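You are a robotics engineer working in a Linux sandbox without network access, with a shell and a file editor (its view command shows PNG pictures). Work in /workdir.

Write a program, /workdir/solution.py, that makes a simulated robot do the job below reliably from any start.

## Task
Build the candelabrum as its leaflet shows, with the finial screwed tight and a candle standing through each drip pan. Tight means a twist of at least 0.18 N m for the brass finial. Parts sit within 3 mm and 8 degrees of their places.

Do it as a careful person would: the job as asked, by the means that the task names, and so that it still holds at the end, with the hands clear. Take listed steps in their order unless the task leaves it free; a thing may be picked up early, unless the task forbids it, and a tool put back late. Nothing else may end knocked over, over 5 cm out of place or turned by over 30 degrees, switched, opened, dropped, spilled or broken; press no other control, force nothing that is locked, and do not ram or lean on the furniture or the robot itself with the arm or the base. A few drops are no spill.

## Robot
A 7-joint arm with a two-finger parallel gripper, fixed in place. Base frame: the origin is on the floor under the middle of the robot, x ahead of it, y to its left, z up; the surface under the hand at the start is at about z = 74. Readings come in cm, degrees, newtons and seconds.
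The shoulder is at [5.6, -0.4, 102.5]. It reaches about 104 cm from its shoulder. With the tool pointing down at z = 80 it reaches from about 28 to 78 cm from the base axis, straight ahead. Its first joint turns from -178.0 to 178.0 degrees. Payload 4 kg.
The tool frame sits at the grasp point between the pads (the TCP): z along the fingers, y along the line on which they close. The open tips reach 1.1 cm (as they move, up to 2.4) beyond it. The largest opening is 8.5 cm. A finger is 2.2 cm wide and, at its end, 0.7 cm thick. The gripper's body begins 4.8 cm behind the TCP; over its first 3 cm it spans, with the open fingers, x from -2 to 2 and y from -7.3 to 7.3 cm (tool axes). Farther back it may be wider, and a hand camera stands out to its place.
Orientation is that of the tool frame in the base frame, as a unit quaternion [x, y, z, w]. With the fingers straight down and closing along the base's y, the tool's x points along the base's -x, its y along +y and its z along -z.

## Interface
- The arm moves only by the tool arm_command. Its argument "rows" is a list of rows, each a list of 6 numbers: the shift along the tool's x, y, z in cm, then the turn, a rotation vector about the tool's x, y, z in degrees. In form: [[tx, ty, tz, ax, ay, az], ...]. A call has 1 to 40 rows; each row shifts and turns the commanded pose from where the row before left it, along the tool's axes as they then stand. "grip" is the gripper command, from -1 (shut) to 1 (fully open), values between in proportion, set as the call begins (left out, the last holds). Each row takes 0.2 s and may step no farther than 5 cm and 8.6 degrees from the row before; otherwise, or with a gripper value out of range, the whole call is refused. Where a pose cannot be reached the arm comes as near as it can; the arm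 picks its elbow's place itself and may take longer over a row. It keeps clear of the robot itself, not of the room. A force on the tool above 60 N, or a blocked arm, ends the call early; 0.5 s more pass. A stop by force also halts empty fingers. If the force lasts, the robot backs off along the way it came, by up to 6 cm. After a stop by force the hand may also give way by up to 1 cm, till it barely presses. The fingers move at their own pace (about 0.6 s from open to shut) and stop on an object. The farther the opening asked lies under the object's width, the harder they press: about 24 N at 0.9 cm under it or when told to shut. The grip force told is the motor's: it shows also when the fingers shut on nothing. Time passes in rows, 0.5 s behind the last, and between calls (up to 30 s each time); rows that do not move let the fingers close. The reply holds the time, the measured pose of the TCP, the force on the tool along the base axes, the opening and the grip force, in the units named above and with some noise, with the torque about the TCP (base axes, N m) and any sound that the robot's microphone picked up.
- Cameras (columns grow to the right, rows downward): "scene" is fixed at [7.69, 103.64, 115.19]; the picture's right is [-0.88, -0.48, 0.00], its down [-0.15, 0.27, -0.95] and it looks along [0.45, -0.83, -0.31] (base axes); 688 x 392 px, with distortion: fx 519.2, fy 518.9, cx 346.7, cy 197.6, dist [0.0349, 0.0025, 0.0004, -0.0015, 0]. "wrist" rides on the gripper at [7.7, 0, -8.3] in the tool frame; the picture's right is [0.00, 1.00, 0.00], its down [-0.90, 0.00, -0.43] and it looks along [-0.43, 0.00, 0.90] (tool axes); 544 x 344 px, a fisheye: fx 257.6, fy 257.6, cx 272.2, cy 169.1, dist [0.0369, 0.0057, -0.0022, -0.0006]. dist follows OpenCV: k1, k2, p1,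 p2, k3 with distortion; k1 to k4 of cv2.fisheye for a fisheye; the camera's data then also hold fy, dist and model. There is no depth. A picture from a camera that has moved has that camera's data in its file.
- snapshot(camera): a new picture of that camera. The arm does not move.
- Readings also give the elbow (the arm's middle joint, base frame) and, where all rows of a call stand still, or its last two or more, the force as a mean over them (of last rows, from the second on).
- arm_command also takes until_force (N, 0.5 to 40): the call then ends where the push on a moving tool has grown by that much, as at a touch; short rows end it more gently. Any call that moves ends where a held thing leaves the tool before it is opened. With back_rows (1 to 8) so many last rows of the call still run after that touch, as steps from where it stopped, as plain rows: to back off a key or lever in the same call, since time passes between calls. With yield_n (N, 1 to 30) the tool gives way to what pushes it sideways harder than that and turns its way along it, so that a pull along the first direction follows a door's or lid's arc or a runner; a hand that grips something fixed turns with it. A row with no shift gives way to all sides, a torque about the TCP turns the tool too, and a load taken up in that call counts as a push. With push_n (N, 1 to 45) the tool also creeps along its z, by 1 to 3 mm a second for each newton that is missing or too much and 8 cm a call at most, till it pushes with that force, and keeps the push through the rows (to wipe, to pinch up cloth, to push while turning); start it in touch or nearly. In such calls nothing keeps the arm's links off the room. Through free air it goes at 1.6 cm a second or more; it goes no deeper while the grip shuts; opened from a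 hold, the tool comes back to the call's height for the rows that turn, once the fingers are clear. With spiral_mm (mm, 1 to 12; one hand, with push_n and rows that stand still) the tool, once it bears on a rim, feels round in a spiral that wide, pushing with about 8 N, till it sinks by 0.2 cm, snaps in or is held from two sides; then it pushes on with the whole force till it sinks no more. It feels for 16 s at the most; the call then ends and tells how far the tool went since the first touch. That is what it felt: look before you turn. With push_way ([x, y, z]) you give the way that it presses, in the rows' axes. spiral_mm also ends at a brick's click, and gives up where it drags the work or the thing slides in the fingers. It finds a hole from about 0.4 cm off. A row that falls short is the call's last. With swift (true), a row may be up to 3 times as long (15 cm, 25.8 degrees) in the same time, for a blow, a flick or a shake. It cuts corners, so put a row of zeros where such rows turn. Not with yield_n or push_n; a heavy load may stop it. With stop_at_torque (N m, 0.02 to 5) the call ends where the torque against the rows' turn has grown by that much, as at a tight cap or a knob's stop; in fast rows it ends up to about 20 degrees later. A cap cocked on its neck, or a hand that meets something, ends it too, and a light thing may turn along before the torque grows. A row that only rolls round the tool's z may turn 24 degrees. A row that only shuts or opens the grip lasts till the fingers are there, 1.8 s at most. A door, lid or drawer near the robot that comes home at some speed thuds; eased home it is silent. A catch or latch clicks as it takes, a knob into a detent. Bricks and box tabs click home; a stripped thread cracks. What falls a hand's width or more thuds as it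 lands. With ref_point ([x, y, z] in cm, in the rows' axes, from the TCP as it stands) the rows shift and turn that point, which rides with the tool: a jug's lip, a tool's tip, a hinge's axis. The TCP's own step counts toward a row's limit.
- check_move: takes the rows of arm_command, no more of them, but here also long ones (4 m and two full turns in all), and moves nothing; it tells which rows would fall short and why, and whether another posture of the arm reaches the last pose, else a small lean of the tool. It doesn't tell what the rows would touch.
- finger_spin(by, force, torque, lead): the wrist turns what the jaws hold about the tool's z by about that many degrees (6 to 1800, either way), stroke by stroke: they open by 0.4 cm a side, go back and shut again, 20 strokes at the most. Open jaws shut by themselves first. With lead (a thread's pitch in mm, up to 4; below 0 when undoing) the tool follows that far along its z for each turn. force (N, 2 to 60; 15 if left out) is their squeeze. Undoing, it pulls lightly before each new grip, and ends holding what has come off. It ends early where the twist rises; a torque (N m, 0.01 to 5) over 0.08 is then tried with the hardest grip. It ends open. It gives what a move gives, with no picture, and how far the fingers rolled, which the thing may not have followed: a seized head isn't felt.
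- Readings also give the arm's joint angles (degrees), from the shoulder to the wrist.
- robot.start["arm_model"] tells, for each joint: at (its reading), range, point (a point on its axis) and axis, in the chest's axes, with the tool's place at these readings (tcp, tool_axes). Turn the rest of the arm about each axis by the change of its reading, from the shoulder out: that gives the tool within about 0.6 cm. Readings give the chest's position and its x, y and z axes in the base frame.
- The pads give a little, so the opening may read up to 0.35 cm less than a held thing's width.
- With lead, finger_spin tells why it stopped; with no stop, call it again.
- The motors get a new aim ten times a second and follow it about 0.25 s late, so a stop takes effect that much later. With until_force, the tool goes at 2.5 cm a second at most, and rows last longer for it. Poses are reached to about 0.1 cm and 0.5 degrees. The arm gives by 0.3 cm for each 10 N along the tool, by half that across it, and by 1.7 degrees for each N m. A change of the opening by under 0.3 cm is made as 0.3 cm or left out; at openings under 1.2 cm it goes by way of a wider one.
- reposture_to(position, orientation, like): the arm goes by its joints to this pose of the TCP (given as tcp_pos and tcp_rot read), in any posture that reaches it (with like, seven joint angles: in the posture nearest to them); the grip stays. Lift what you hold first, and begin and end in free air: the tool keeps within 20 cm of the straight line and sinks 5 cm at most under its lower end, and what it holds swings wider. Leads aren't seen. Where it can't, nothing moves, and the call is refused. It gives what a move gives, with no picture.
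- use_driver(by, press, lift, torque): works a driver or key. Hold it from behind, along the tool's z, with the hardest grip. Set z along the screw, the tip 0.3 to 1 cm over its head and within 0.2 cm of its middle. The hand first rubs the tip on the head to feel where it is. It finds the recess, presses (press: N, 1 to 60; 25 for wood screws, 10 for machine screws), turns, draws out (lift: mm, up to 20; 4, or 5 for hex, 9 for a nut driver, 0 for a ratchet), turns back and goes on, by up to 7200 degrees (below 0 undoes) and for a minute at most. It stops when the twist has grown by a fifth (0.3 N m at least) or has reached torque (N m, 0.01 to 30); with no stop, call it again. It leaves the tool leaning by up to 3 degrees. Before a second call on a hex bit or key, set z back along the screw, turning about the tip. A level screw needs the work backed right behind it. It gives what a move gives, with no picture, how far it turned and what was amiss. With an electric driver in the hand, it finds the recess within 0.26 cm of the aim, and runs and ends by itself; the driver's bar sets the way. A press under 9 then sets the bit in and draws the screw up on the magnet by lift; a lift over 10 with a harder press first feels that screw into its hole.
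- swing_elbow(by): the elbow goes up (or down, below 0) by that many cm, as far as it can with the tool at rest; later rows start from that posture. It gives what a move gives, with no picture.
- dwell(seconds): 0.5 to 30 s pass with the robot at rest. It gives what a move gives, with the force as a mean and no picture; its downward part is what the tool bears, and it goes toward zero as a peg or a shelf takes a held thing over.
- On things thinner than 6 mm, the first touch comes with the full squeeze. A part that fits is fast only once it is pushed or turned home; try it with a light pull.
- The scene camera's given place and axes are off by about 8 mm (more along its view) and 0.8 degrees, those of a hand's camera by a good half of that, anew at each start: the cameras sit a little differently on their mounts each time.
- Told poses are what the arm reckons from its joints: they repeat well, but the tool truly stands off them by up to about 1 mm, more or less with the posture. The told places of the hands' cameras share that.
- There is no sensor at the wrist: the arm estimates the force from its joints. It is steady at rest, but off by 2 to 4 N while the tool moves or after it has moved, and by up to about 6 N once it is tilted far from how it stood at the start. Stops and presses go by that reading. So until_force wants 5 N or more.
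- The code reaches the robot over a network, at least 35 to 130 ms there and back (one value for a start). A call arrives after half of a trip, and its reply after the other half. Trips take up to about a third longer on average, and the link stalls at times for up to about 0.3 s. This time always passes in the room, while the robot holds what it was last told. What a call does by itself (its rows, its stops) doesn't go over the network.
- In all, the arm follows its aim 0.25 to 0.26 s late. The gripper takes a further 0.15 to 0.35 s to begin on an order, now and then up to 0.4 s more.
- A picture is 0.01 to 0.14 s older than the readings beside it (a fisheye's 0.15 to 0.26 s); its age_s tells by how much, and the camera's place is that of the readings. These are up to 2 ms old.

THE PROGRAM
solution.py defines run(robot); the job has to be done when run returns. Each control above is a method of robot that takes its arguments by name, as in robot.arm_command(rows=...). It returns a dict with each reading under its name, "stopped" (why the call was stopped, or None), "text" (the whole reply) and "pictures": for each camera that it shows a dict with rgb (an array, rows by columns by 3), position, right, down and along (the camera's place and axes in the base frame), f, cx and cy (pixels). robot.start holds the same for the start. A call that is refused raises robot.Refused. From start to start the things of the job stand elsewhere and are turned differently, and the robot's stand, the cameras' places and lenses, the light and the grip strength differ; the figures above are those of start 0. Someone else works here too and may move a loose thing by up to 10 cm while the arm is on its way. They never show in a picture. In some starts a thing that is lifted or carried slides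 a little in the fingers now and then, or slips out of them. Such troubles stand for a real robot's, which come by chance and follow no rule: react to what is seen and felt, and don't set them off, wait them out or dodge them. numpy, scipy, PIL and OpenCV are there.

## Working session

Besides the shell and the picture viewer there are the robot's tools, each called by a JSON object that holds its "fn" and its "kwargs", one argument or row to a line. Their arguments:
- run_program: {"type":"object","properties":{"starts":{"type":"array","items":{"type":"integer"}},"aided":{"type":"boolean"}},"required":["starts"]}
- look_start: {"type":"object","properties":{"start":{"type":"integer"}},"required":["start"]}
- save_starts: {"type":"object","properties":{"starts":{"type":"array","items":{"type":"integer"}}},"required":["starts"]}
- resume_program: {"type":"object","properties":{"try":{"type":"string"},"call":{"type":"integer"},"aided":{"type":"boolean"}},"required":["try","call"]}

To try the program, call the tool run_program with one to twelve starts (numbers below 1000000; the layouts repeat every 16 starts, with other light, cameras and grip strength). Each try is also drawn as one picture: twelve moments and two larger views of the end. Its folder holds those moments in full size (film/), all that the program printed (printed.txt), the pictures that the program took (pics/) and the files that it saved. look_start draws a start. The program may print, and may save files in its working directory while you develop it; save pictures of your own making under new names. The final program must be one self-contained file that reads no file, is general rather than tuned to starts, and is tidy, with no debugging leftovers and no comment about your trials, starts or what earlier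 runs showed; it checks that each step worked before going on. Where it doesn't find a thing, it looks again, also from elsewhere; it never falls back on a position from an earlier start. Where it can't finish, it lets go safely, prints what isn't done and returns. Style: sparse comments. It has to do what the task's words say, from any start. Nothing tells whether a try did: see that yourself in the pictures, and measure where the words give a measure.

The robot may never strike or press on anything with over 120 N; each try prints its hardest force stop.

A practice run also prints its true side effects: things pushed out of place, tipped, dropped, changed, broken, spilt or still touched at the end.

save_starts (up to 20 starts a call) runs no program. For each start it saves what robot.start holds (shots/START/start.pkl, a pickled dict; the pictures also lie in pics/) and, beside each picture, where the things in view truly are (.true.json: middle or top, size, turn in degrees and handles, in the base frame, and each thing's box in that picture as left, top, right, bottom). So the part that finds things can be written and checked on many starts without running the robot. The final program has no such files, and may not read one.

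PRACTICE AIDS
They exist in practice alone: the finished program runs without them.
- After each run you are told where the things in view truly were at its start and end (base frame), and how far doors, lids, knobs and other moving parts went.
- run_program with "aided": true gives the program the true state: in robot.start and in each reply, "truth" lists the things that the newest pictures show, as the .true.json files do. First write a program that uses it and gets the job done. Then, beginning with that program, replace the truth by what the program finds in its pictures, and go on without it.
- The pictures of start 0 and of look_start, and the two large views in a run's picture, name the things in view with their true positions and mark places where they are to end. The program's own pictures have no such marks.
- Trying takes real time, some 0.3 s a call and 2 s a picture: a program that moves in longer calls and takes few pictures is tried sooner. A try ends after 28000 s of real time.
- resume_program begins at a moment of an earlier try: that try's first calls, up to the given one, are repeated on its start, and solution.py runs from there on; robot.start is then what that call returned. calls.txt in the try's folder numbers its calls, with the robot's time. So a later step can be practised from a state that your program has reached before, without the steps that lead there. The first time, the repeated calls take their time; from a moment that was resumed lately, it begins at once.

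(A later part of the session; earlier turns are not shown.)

View /workdir/v/a.png

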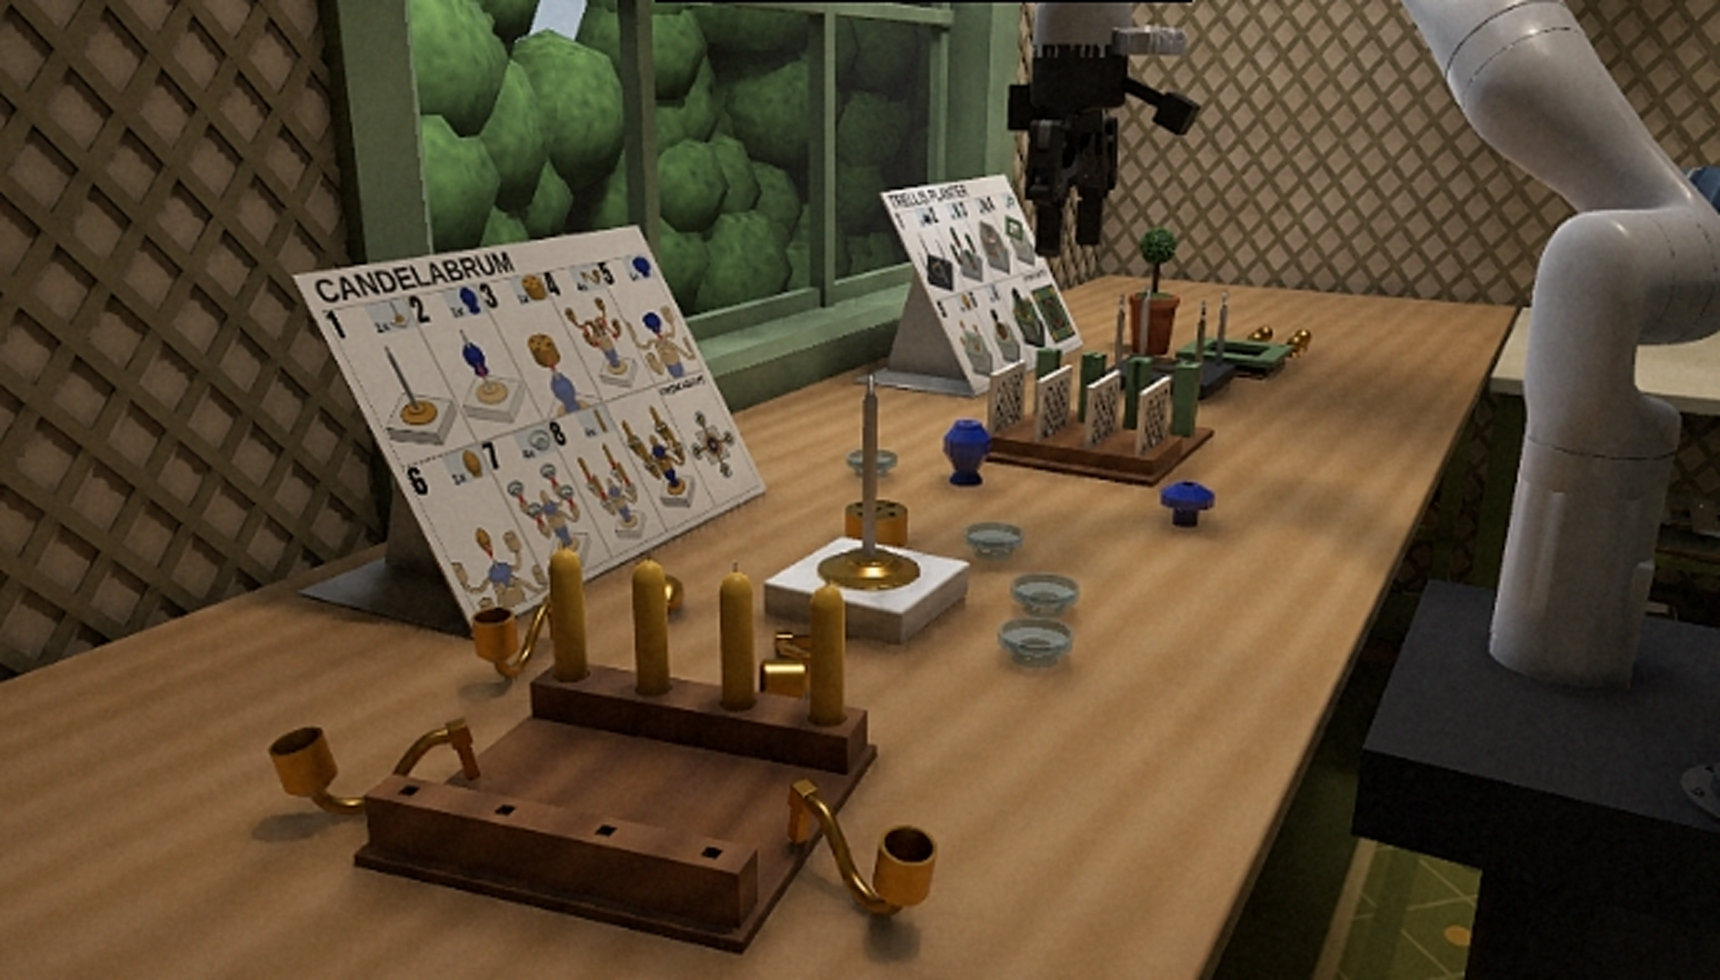

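View /workdir/v/b.png

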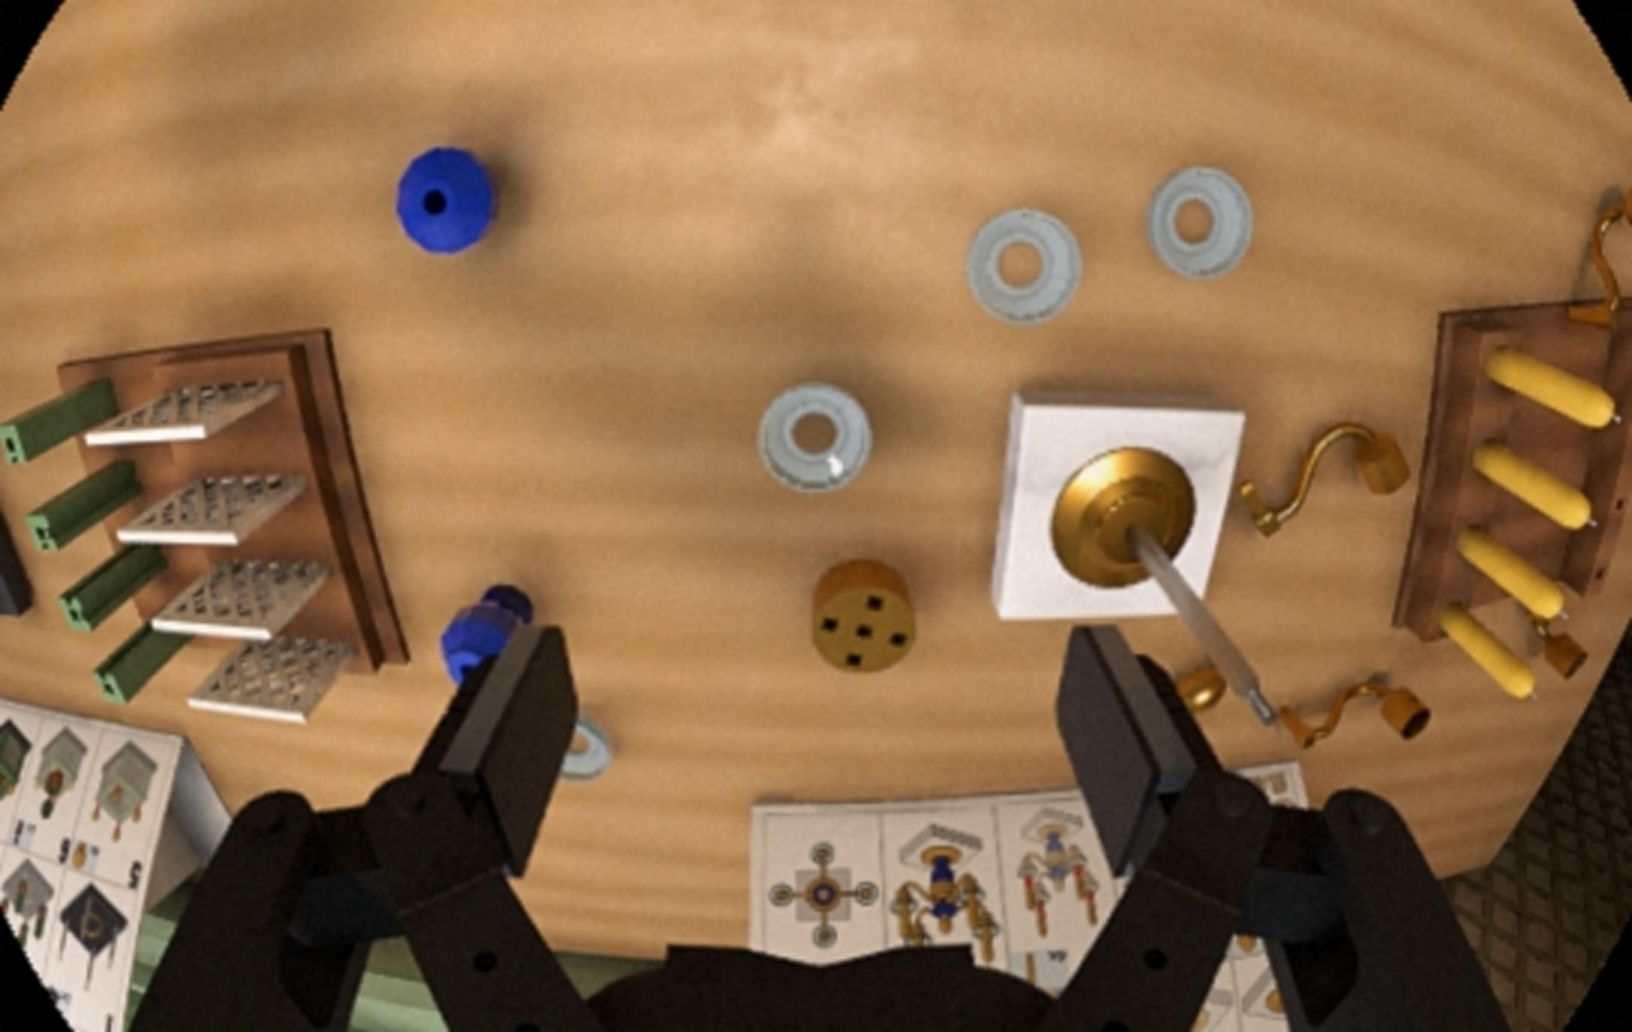

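```bash
cd /workdir && python3 -c "
import cv2,numpy as np
for g in range(2):
  ims=[cv2.imread(f'shots/{s}/pics/000_scene.png') for s in range(g*8,g*8+8)]
  for i,im in enumerate(ims): cv2.putText(im,str(g*8+i),(5,25),0,1,(0,255,255),2)
  cv2.imwrite(f'v/s{g}.png',np.vstack([np.hstack(ims[i:i+2]) for i in range(0,8,2)]))
ims=[cv2.imread(f'shots/{s}/pics/000_wrist.png') for s in range(16)]
for i,im in enumerate(ims): cv2.putText(im,str(i),(5,25),0,1,(0,255,255),2)
cv2.imwrite(f'v/w.png',np.vstack([np.hstack(ims[i:i+4]) for i in range(0,16,4)]))
import pickle
for s in range(16):
    d=pickle.load(open(f'shots/{s}/start.pkl','rb'))
    print(s,d['tcp_pos'],d['tcp_rot'],d['joint angles'],d['pictures']['scene']['position'],d['pictures']['scene']['along'],d['pictures']['scene']['f'],d['pictures']['wrist']['f'],d['pictures']['wrist']['position'],d['chest position'])
"
```

```text
0 [46.02, 0.1, 102.84] [0.001, 1.0, 0.0, 0.001] [-47.9, 48.8, -98.5, 92.3, 48.4, 94.8, 130.4] [  7.69 103.64 115.19] [ 0.4538 -0.8349 -0.3115] 519.2 257.6 [3.8340e+01 6.0000e-02 1.1106e+02] [0.01, 0.0, 102.47]
1 [47.37, 26.66, 105.06] [0.0, 1.0, 0.0, 0.0] [22.2, 26.7, -17.4, 72.2, 7.8, 82.2, 141.1] [  7.89 -73.78 122.3 ] [ 0.4235  0.7963 -0.4319] 443.7 257.6 [ 39.69  26.66 113.29] [0.01, -0.01, 102.46]
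2 [36.79, 34.39, 104.19] [0.0, 1.0, 0.001, 0.0] [47.1, 21.5, -1.2, 80.5, 0.4, 77.9, 131.6] [ 12.59 -74.09 120.08] [ 0.3998  0.8226 -0.4045] 465.7 257.6 [ 29.1   34.4  112.41] [-0.01, -0.0, 102.48]
3 [18.93, 41.62, 102.7] [0.0, 1.0, 0.0, 0.0] [72.4, 18.5, -0.3, 87.6, 0.1, 73.9, 107.3] [ 28.63 -67.62 106.74] [ 0.2612  0.935  -0.24  ] 518.9 257.6 [ 11.2   41.61 110.93] [-0.0, -0.03, 102.48]
4 [17.97, 42.33, 101.45] [0.001, 1.0, 0.001, 0.001] [72.2, 19.6, -2.7, 88.5, 1.0, 71.9, 104.9] [  6.01 -71.16 110.69] [ 0.4717  0.8406 -0.2662] 519.2 257.6 [ 10.27  42.36 109.67] [0.0, -0.02, 102.49]
5 [53.47, 5.71, 100.65] [0.001, 1.0, 0.001, 0.0] [-24.5, 34.8, -54.5, 80.6, 28.2, 78.9, 149.5] [-13.17 -94.77 116.21] [ 0.7047  0.612  -0.359 ] 463.6 257.6 [ 45.76   5.68 108.89] [0.0, -0.0, 102.5]
6 [9.79, -44.93, 106.47] [0.001, 1.0, 0.0, 0.0] [-68.6, 19.9, 24.5, 80.0, -8.2, 81.8, -87.1] [123.68   9.4  132.6 ] [-0.804  -0.4657 -0.3697] 519.2 257.6 [  2.35 -44.88 114.23] [-0.01, -0.0, 102.48]
7 [40.6, 23.96, 108.55] [0.0, 1.0, 0.0, 0.0] [16.5, 16.8, -25.1, 81.0, 7.1, 83.7, 138.7] [ 44.25 -44.13 114.38] [ 0.0395  0.9406 -0.3373] 485.6 257.6 [ 32.93  23.93 116.78] [0.01, -0.01, 102.49]
8 [29.01, 32.44, 103.92] [-0.001, 1.0, -0.001, 0.0] [50.2, 13.3, -5.5, 92.6, 1.3, 74.2, 124.2] [ 18.5  -97.31 122.31] [ 0.3602  0.8833 -0.3002] 519.2 257.6 [ 21.34  32.44 112.11] [-0.01, -0.0, 102.47]
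9 [45.53, 29.7, 103.77] [0.002, 1.0, 0.0, 0.0] [30.1, 26.7, -11.0, 73.8, 5.0, 79.9, 139.0] [  1.31  99.77 114.48] [ 0.6256 -0.7023 -0.3396] 472.9 257.6 [ 37.84  29.68 111.99] [-0.02, 0.01, 102.48]
10 [47.03, 27.22, 100.3] [0.001, 1.0, 0.001, 0.001] [25.0, 27.7, -13.6, 78.9, 6.5, 74.0, 141.1] [ 13.39 -80.87 111.84] [ 0.4909  0.8153 -0.3071] 490.9 257.6 [ 39.33  27.23 108.51] [-0.0, -0.01, 102.47]
11 [44.98, 4.83, 103.98] [0.0, 1.0, 0.001, -0.001] [-36.5, 22.6, -61.5, 92.1, 20.1, 77.5, 152.5] [ 29.87  67.11 120.41] [ 0.4074 -0.8198 -0.4023] 476.2 257.6 [ 37.29   4.84 112.23] [-0.01, 0.0, 102.47]
12 [45.91, 3.32, 102.37] [-0.001, 1.0, 0.001, 0.002] [130.6, -41.0, 87.7, 96.3, 41.1, 86.6, 133.6] [-14.25 -96.63 126.85] [ 0.6631  0.6056 -0.4398] 485.8 257.6 [ 38.18   3.32 110.55] [0.01, -0.01, 102.5]
13 [54.15, -4.59, 100.73] [0.0, 1.0, 0.0, 0.0] [21.5, 29.4, 44.1, 81.8, -20.5, 77.0, -156.5] [ 32.09  95.11 129.58] [ 0.2469 -0.8377 -0.4871] 476.5 257.6 [ 46.47  -4.56 108.96] [0.01, -0.01, 102.49]
14 [45.35, 7.54, 104.09] [0.0, 1.0, 0.0, 0.0] [-32.9, 25.1, -64.4, 90.6, 22.9, 78.9, 146.2] [ 19.03 102.36 112.81] [ 0.3425 -0.8889 -0.3043] 511.7 257.6 [ 37.71   7.52 112.32] [0.02, -0.02, 102.47]
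15 [48.38, 24.82, 100.64] [0.0, 1.0, 0.0, 0.0] [17.0, 28.4, -21.6, 78.6, 10.4, 74.9, 141.2] [ 26.07 -87.73 117.2 ] [ 0.3308  0.8636 -0.3806] 470.6 257.6 [ 40.68  24.79 108.88] [0.02, -0.0, 102.48]
```

View /workdir/v/s0.png

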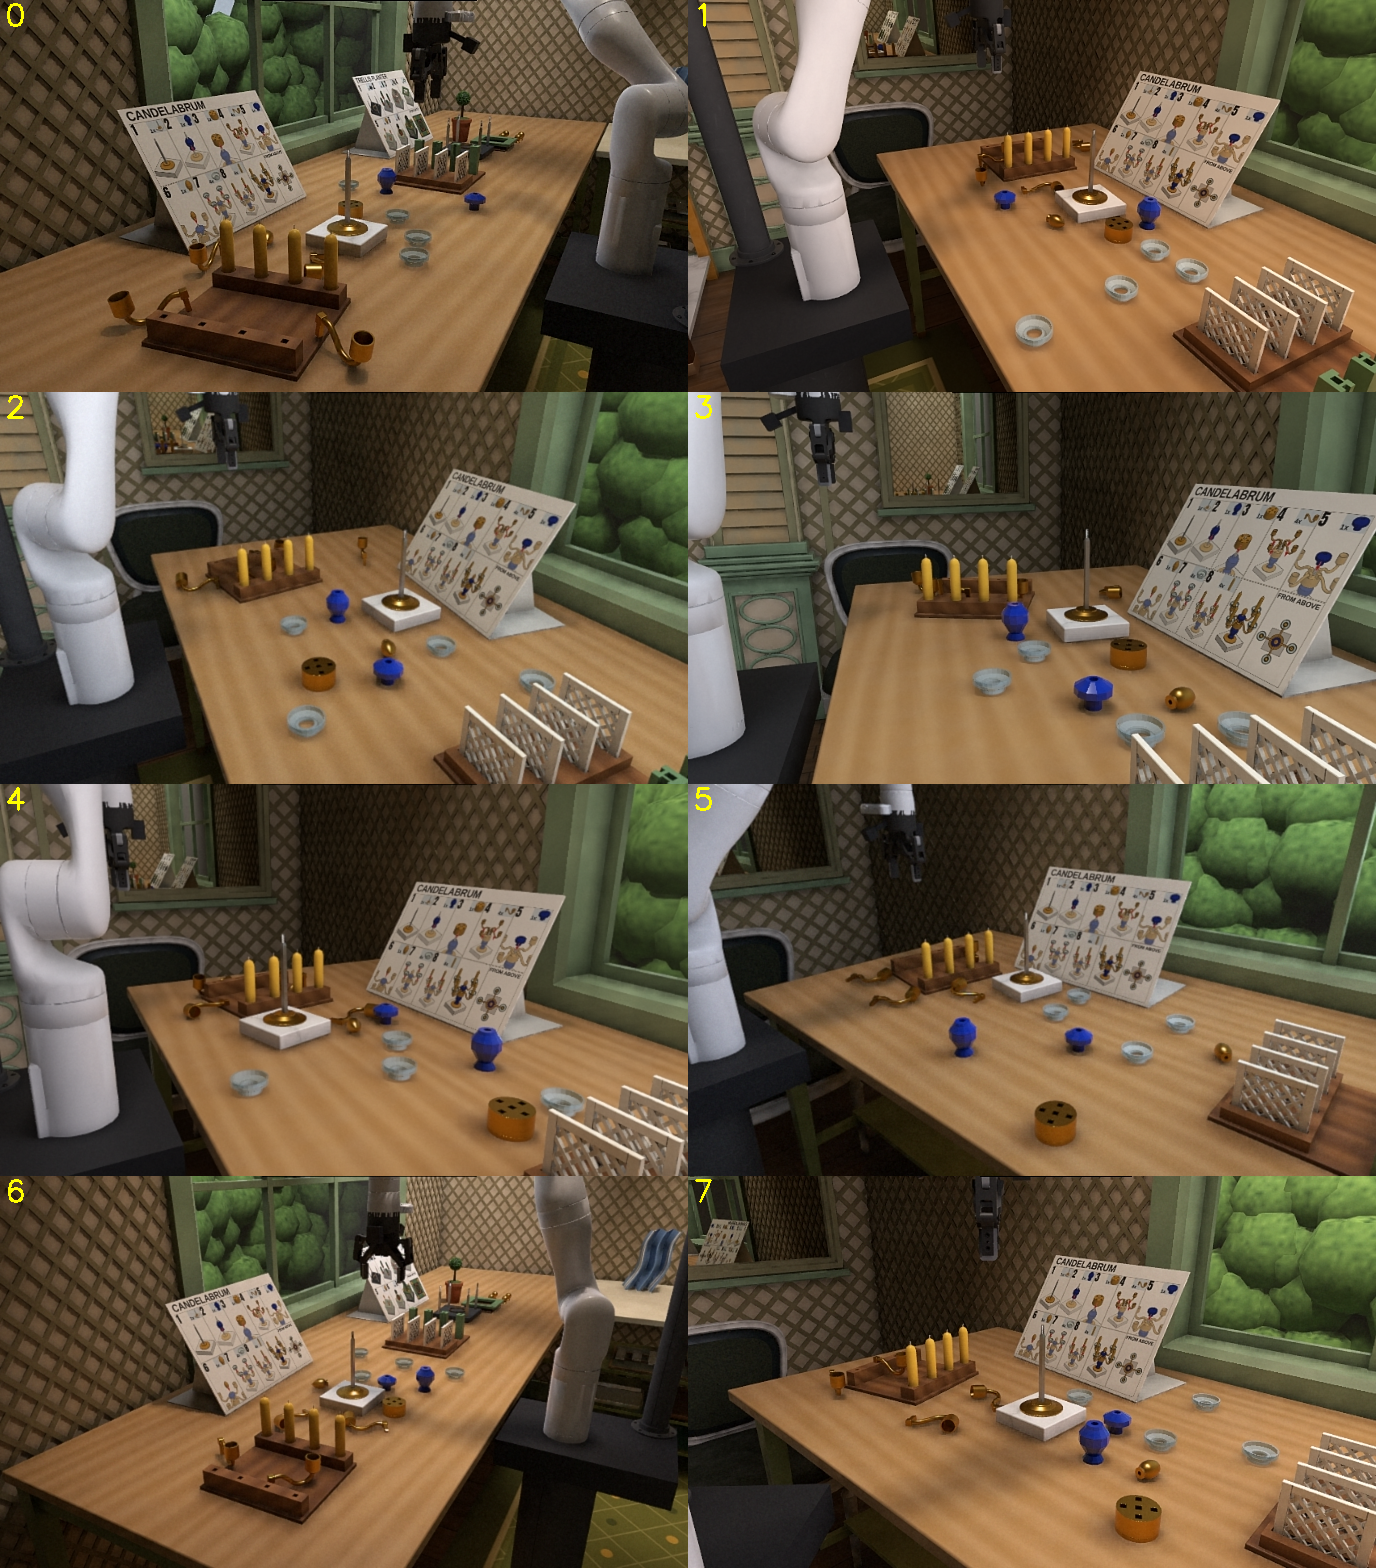

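View /workdir/v/s1.png

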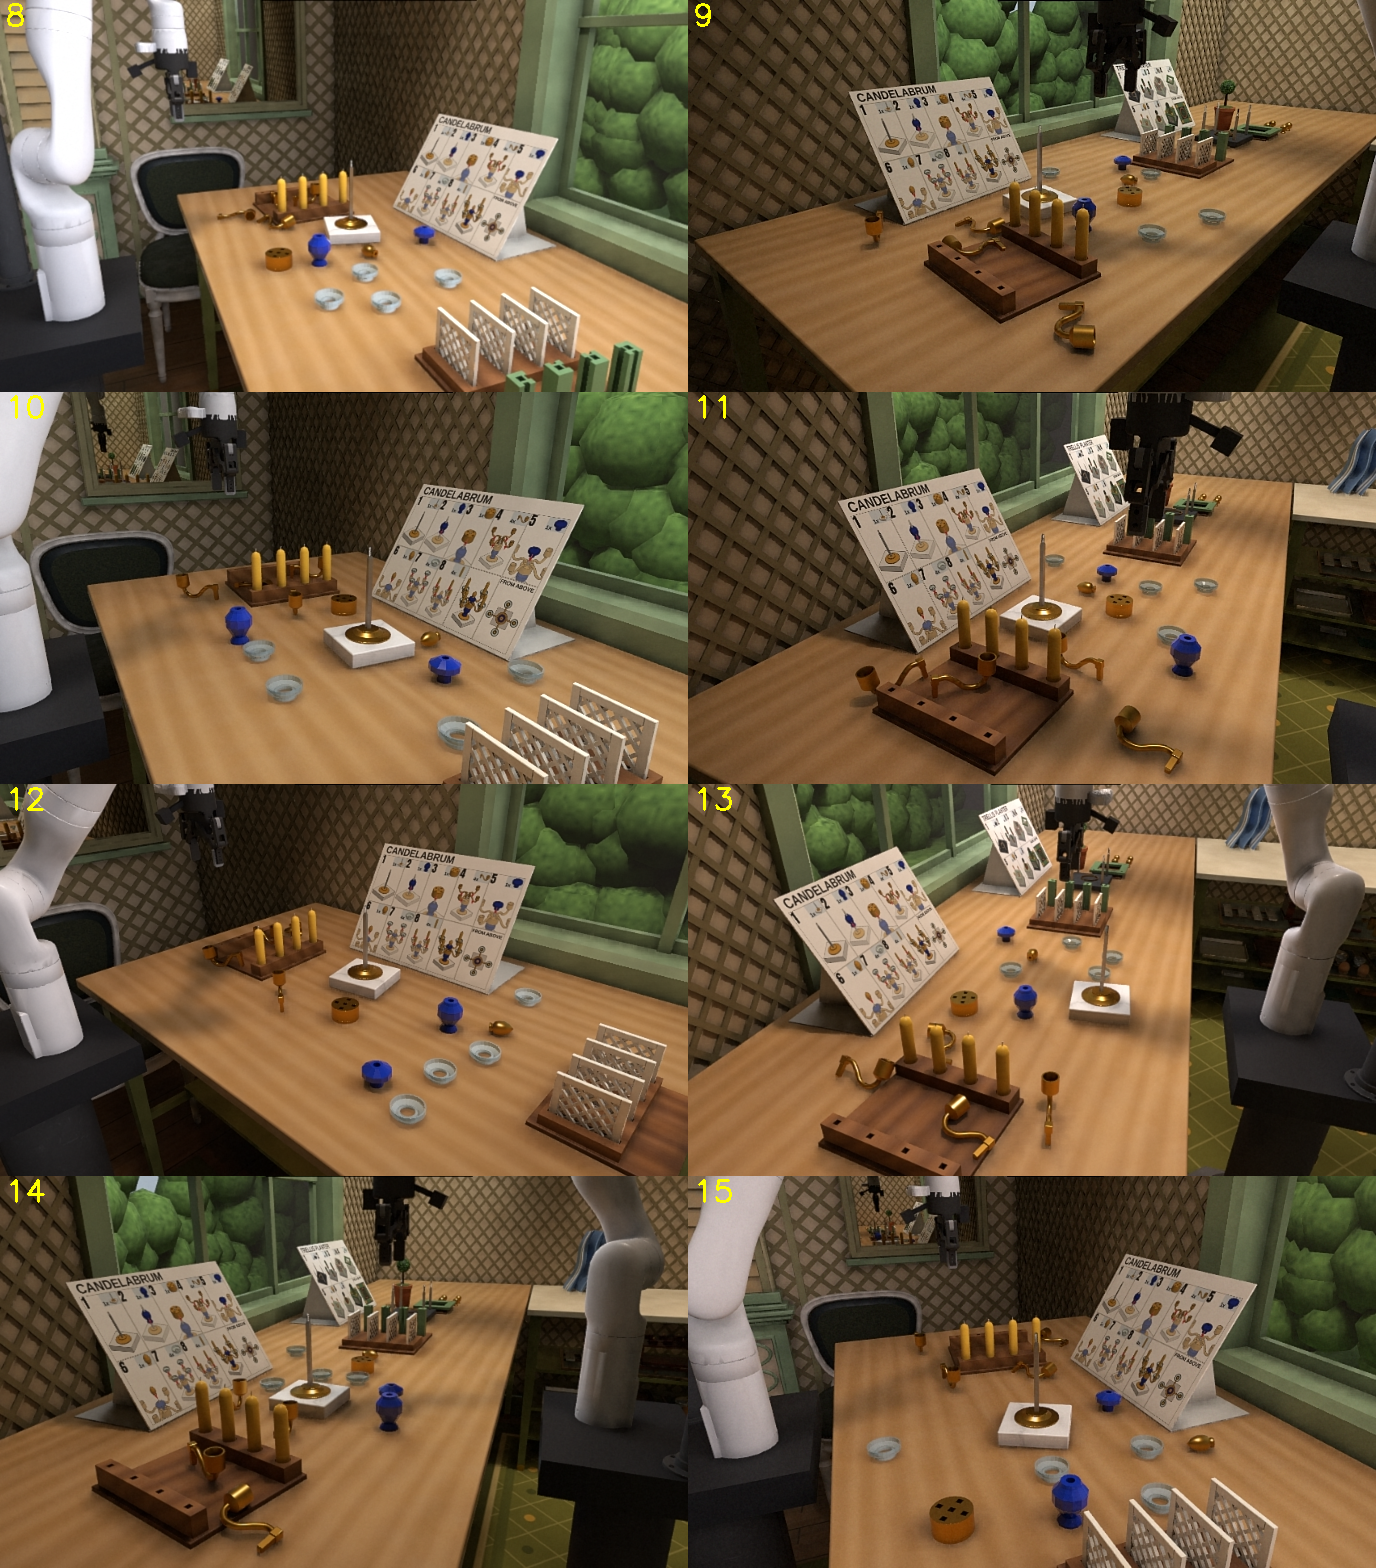

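View /workdir/v/w.png

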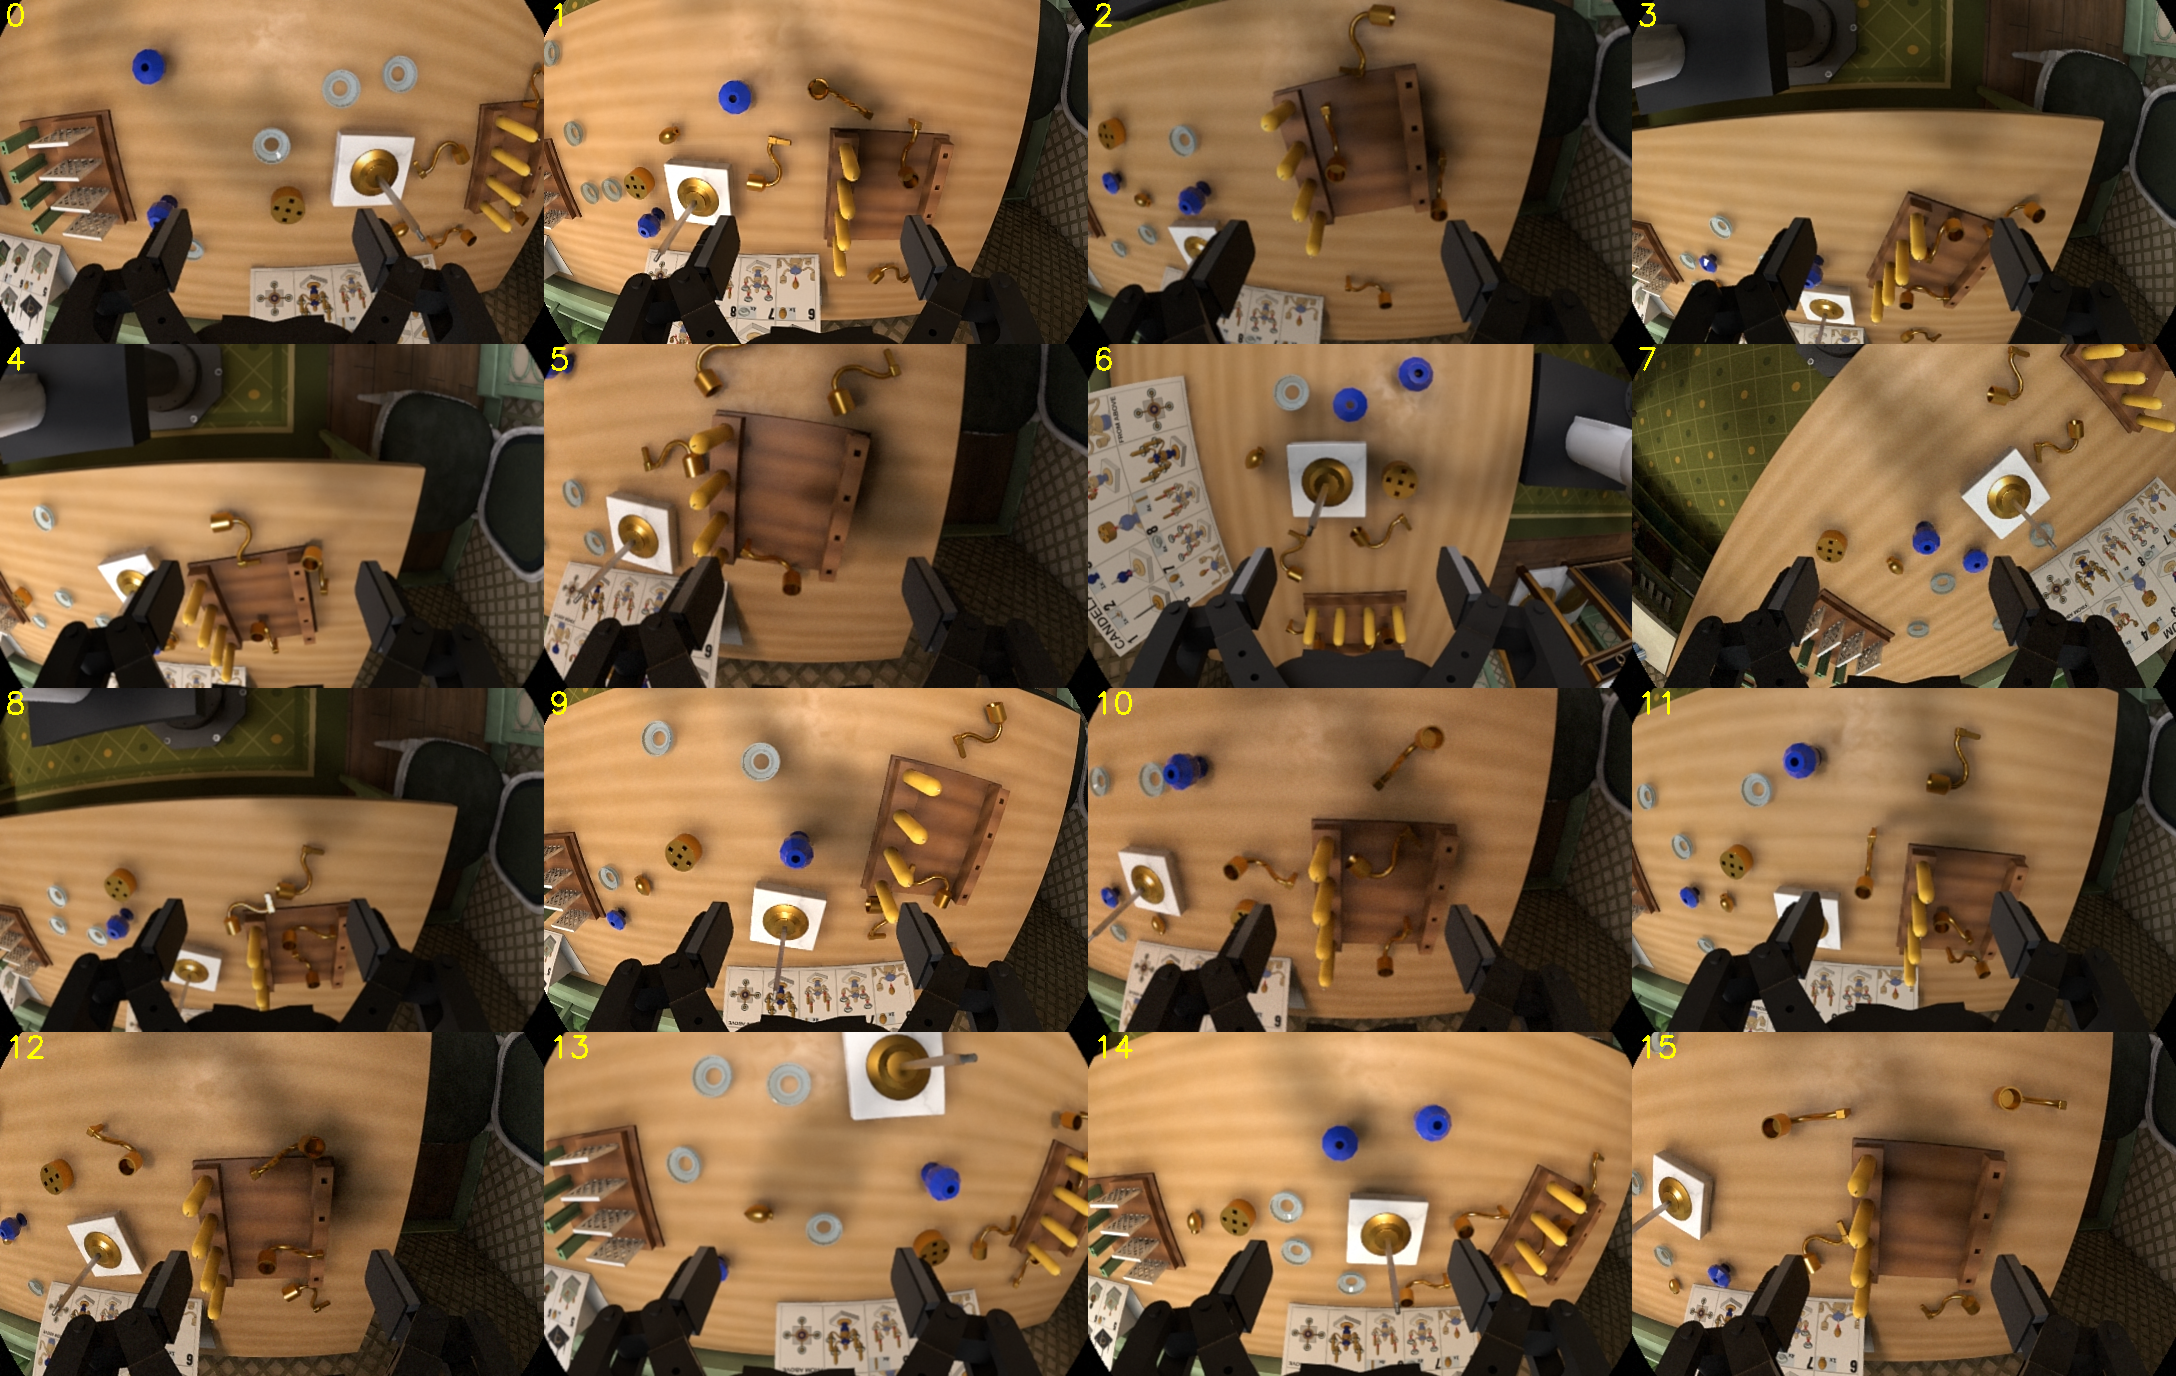

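```bash
mkdir -p /workdir/src && cd /workdir && cat > src/exp_base.py <<'E'
import numpy as np, cv2, pickle, os, time, json
from scipy.spatial.transform import Rotation as Rot
np.set_printoptions(precision=2, suppress=True, linewidth=160)
def unit(v):
    v=np.asarray(v,float); return v/np.linalg.norm(v)
def frame(z,x):
    z=unit(z); x=np.asarray(x,float); x=unit(x-z*(x@z)); return np.column_stack([x,np.cross(z,x),z])
def down(yaw=0,pitch=0):
    # yaw: direction opposite to tool x; pitch: z leans toward yaw
    a=np.radians(yaw); p=np.radians(pitch); h=np.array([np.cos(a),np.sin(a),0])
    z=h*np.sin(p)+np.array([0,0,-np.cos(p)]); x=-h*np.cos(p)+np.array([0,0,-np.sin(p)])
    return frame(z,x)
CAMP=np.array([7.7,0,-8.3]); CAMR=np.column_stack([[0,1,0],[-.9028,0,-.4302],[-.4302,0,.9028]])
class Bot:
    def __init__(s,robot):
        s.r=robot; s.last=robot.start; s.p=np.array(s.last['tcp_pos']); s.R=Rot.from_quat(s.last['tcp_rot']).as_matrix(); s.n=0; s.log=[]
    def upd(s,rep):
        s.last=rep; return rep
    def sync(s):
        s.p=np.array(s.last['tcp_pos']); s.R=Rot.from_quat(s.last['tcp_rot']).as_matrix()
    def rows(s,p,R,step=4.5,ang=8):
        p=np.asarray(p,float); rv=Rot.from_matrix(s.R.T@R).as_rotvec(degrees=True)
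        n=int(max(1,np.ceil(np.linalg.norm(p-s.p)/step),np.ceil(np.linalg.norm(rv)/ang)))
        out=[]; Rc=s.R.copy(); dR=Rot.from_rotvec(rv/n,degrees=True).as_matrix()
        for i in range(n):
            out.append([float(v) for v in (*(Rc.T@(p-s.p)/n),*(rv/n))]); Rc=Rc@dR
        return out
    def go(s,p,R=None,step=4.5,ang=8,**k):
        R=s.R if R is None else R
        rows=s.rows(p,R,step,ang)
        while rows:
            rep=s.upd(s.r.arm_command(rows=rows[:40],**k)); rows=rows[40:]
            if rep['stopped']: break
        s.p=np.array(p,float); s.R=R.copy()
        e=np.linalg.norm(np.array(rep['tcp_pos'])-s.p)
        if rep['stopped'] or e>0.3: print('GO',p,'->',rep['tcp_pos'],rep['stopped'],rep['force']); 
        if rep['stopped'] or e>1: s.sync()
        return rep
    def grip(s,w):
        return s.upd(s.r.arm_command(rows=[[0]*6],grip=float(np.clip(w/8.5*2-1,-1,1))))
    def snap(s,cam='wrist',tag=''):
        rep=s.upd(s.r.snapshot(camera=cam)); s.log.append((tag,cam,rep)); return rep
    def look(s,target,dist,yaw,elev,tag=''):
        # camera looks at target from dist, heading yaw, elev degrees below horizontal
        R=down(yaw,90-elev-25.5); along=R@CAMR[:,2]
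        p=np.array(target)-along*dist-R@CAMP
        s.go(p,R); return s.snap('wrist',tag)
    def save(s):
        pickle.dump(s.log,open('log.pkl','wb'))
E
cat > src/e1.py <<'E'
def run(robot):
    print(os.getcwd(), os.listdir('.'), os.path.exists('/workdir/src'), os.cpu_count())
    b=Bot(robot); t=time.time()
    print(robot.start.keys())
    rep=b.go([46,0,108],down(0,20)); print(rep['text'], rep.keys(), list(rep.get('pictures',{}).keys()), time.time()-t)
    b.grip(8.5)
    for y in (10,20,30):
        b.go([66,y,104],down(0,25)); b.snap(tag='leaf')
    for y in (30,20,10):
        b.go([74,y,100],down(0,15)); b.snap(tag='leaf')
    print(b.last['text'],time.time()-t)
    print(b.last.get('truth'))
    b.go([60,10,106],down(0,15))
    b.save()
E
cat src/exp_base.py src/e1.py > solution.py
```

```text
(no output)
```

{"fn": "run_program", "kwargs": {
  "starts": [0],
  "aided": true
}}

```text
start 0: the program ran to its end; ended at 12 s after 15 calls; force stops 0; side effects: none; picture: runs/002_start0/film.png
truly, at the start (base frame, cm): marble base middle [55.5, 16.6, 83.7], turned -90.0 degrees; blue glass stem middle [63.1, -18.8, 77.3], turned 125.0 degrees; brass arm hub middle [62.3, 2.8, 75.6], turned -15.0 degrees; blue glass crown middle [38.8, -17.3, 76.0], turned -26.0 degrees; brass candle arm middle [53.8, 30.6, 75.1], turned 133.0 degrees; glass drip pan middle [51.6, 0.1, 75.0], turned 146.0 degrees; short yellow candle middle [45.2, 40.7, 80.7], turned -80.0 degrees; brass candle arm middle [37.0, 51.6, 77.0], turned 159.0 degrees; glass drip pan middle [39.9, 19.1, 75.0], turned 4.0 degrees; short yellow candle middle [51.1, 41.8, 80.7], turned -80.0 degrees; brass candle arm middle [65.3, 57.5, 77.0], turned 53.0 degrees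; glass drip pan middle [42.7, 10.0, 75.0], turned 31.0 degrees; short yellow candle middle [57.0, 42.8, 80.7], turned -80.0 degrees; brass candle arm middle [71.6, 39.0, 76.7], turned 104.0 degrees; glass drip pan middle [73.1, -16.1, 75.0], turned 117.0 degrees; short yellow candle middle [62.9, 43.9, 80.7], turned -80.0 degrees
truly, at the end (base frame, cm): marble base middle [55.5, 16.6, 83.7], turned -90.0 degrees; blue glass stem middle [63.1, -18.8, 77.3], turned 125.0 degrees; brass arm hub middle [62.3, 2.8, 75.6], turned -15.0 degrees; blue glass crown middle [38.8, -17.3, 76.0], turned -26.0 degrees; brass candle arm middle [53.8, 30.6, 75.1], turned 133.0 degrees; glass drip pan middle [51.6, 0.1, 75.0], turned 146.0 degrees; short yellow candle middle [45.2, 40.7, 80.7], turned -80.0 degrees; brass candle arm middle [37.0, 51.6, 77.0], turned 159.0 degrees; glass drip pan middle [39.9, 19.1, 75.0], turned 4.0 degrees; short yellow candle middle [51.1, 41.8, 80.7], turned -80.0 degrees; brass candle arm middle [65.3, 57.5, 77.0], turned 53.0 degrees; glass drip pan middle [42.7, 10.0, 75.0], turned 31.0 degrees; short yellow candle middle [57.0, 42.8, 80.7], turned -80.0 degrees; brass candle arm middle [71.6, 39.0, 76.7], turned 104.0 degrees; glass drip pan middle [73.1, -16.1, 75.0], turned 117.0 degrees; short yellow candle middle [62.9, 43.9, 80.7], turned -80.0 degrees
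]] dict_keys(['stopped', 'text', 'time', 'tcp_pos', 'tcp_rot', 'force', 'wrist_torque', 'opening', 'grasp_force', 'joint angles', 'elbow', "joints allow a turn about the tool's z of", 'chest position', 'chest axes', 'truth', 'pictures']) [] 0.9650747776031494
taken 18.729817867279053
[{'name': 'marble base', 'centre': [55.5, 16.6, 83.7], 'size': [12.5, 12.5, 19.4], 'yaw': -90.0, 'tilt': 0, 'foot_top_z': [74.0, 93.4]}, {'name': 'blue glass stem', 'centre': [63.1, -18.8, 77.3], 'size': [5.0, 5.0, 6.6], 'yaw': 125.0, 'tilt': 0, 'foot_top_z': [74.0, 80.6]}, {'name': 'brass arm hub', 'centre': [62.3, 2.8, 75.6], 'size': [5.8, 5.8, 3.2], 'yaw': -15.0, 'tilt': 0, 'foot_top_z': [74.0, 77.2]}, {'name': 'blue glass crown', 'centre': [38.8, -17.3, 76.0], 'size': [5.2, 5.2, 4.0], 'yaw': -26.0, 'tilt': 0, 'foot_top_z': [74.0, 78.0]}, {'name': 'brass candle arm', 'centre': [53.8, 30.6, 75.1], 'size': [10.3, 2.9, 6.1], 'yaw': 133.0, 'tilt': 84, 'foot_top_z': [72.9, 77.3]}, {'name': 'glass drip pan', 'centre': [51.6, 0.1, 75.0], 'size': [5.6, 5.6, 2.1], 'yaw': 146.0, 'tilt': 0, 'foot_top_z': [74.0, 76.1]}, {'name': 'short yellow candle', 'centre': [45.2, 40.7, 80.7], 'size': [2.1, 2.1, 11.0], 'yaw': -80.0, 'tilt': 0, 'foot_top_z': [75.2, 86.2]}, {'name': 'brass candle arm', 'centre': [37.0, 51.6, 77.0], 'size': [10.3, 2.9, 6.1], 'yaw': 159.0, 'tilt': 11, 'foot_top_z': [73.0, 81.0]}, {'name': 'glass drip pan', 'centre': [39.9, 19.1, 75.0], 'size': [5.6, 5.6, 2.1], 'yaw': 4.0, 'tilt': 0, 'foot_top_z': [74.0, 76.1]}, {'name': 'short yellow candle', 'centre': [51.1, 41.8, 80.7], 'size': [2.1, 2.1, 11.0], 'yaw': -80.0, 'tilt': 0, 'foot_top_z': [75.2, 86.2]}, {'name': 'brass candle arm', 'centre': [65.3, 57.5, 77.0], 'size': [10.3, 2.9, 6.1], 'yaw': 53.0, 'tilt': 11, 'foot_top_z': [73.0, 81.0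]}, {'name': 'glass drip pan', 'centre': [42.7, 10.0, 75.0], 'size': [5.6, 5.6, 2.1], 'yaw': 31.0, 'tilt': 0, 'foot_top_z': [74.0, 76.1]}, {'name': 'short yellow candle', 'centre': [57.0, 42.8, 80.7], 'size': [2.1, 2.1, 11.0], 'yaw': -80.0, 'tilt': 0, 'foot_top_z': [75.2, 86.2]}, {'name': 'brass candle arm', 'centre': [71.6, 39.0, 76.7], 'size': [10.3, 2.9, 6.1], 'yaw': 104.0, 'tilt': 4, 'foot_top_z': [73.3, 80.1]}, {'name': 'glass drip pan', 'centre': [73.1, -16.1, 75.0], 'size': [5.6, 5.6, 2.1], 'yaw': 117.0, 'tilt': 0, 'foot_top_z': [74.0, 76.1]}, {'name': 'short yellow candle', 'centre': [62.9, 43.9, 80.7], 'size': [2.1, 2.1, 11.0], 'yaw': -80.0, 'tilt': 0, 'foot_top_z': [75.2, 86.2]}]
```

```bash
cd /workdir && ls -R runs/002_start0 | head -50; head -c 1500 runs/002_start0/printed.txt; cat runs/002_start0/calls.txt | cut -c1-200
```

```text
runs/002_start0:
calls.txt
film
film.png
log.pkl
pics
printed.txt
solution.py

runs/002_start0/film:
00_0s.png
01_0s.png
02_6s.png
03_6s.png
04_6s.png
05_6s.png
06_12s.png
07_12s.png
08_12s.png
09_12s.png
10_12s.png
11_12s.png

runs/002_start0/pics:
000_scene.json
000_scene.png
000_wrist.json
000_wrist.png
004_wrist.json
004_wrist.png
006_wrist.json
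006_wrist.png
009_wrist.json
009_wrist.png
011_wrist.json
011_wrist.png
013_wrist.json
013_wrist.png
015_wrist.json
015_wrist.png
/workdir/runs/002_start0 ['.link', 'solution.py', 'printed.txt', 'pics'] True 2
dict_keys(['stopped', 'text', 'time', 'tcp_pos', 'tcp_rot', 'force', 'wrist_torque', 'opening', 'grasp_force', 'joint angles', 'elbow', 'chest position', 'chest axes', 'truth', 'pictures', 'arm_model'])
time: 1.2
tcp_pos: [45.95, -0.02, 108.03]
tcp_rot: [0.001, 0.985, 0.0, 0.173]
force: [0.8, 2.5, -1.5]
wrist_torque: [-0.1, 0.23, -0.28]
opening: 8.53
grasp_force: 0.0
joint angles: [-63.1, 42.4, -113.8, 103.8, 54.3, 83.3, 125.9]
elbow: [17.39, -25.6, 133.99]
joints allow a turn about the tool's z of: [360.0, -60.0]
chest position: [0.01, 0.0, 102.47]
chest axes: [[1.0, 0.0, 0.0], [0.0, 1.0, 0.0], [0.0, 0.0, 1.0]] dict_keys(['stopped', 'text', 'time', 'tcp_pos', 'tcp_rot', 'force', 'wrist_torque', 'opening', 'grasp_force', 'joint angles', 'elbow', "joints allow a turn about the tool's z of", 'chest position', 'chest axes', 'truth', 'pictures']) [] 0.9650747776031494
taken 18.729817867279053
[{'name': 'marble base', 'centre': [55.5, 16.6, 83.7], 'size': [12.5, 12.5, 19.4], 'yaw': -90.0, 'tilt': 0, 'foot_top_z': [74.0, 93.4]}, {'name': 'blue glass stem', 'centre': [63.1, -18.8, 77.3], 'size': [5.0, 5.0, 6.6], 'yaw': 125.0, 'tilt': 0, 'foot_top_z': [74.0, 80.6]}, {'name': 'brass arm hub', 'centre': [62.3, 2.8, 75.6], 'size': [5.8, 5.8, 3.2], 'yaw': -15.0, 'tilt': 0, 'foot_top_z': [74.0, 77.2]}, {'name': 'blue glass crown', 'centre': [38.8, -17.3, 76.0], 'size': [5.2, 5.2, 4.0], 'yaw': -26.0, 'tilt': 0,1 1.2 s arm_command
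2 1.9 s arm_command
3 3.7 s arm_command
4 3.7 s snapshot
5 4.9 s arm_command
6 4.9 s snapshot
7 6.1 s arm_command
8 6.1 s snapshot
9 7.6 s arm_command
10 7.6 s snapshot
11 9.5 s arm_command
12 9.6 s snapshot
13 10.9 s arm_command
14 10.9 s snapshot
15 12.3 s arm_command
```

```bash
cd /workdir && python3 -c "
import cv2,numpy as np,glob
fs=sorted(glob.glob('runs/002_start0/pics/0*_wrist.png'))[1:]
ims=[cv2.resize(cv2.imread(f)[::-1,::-1],None,fx=1.7,fy=1.7,interpolation=cv2.INTER_CUBIC) for f in fs]
cv2.imwrite('v/a.png',np.vstack([np.hstack(ims[i:i+2]) for i in range(0,6,2)]))
"
```

```text
(no output)
```

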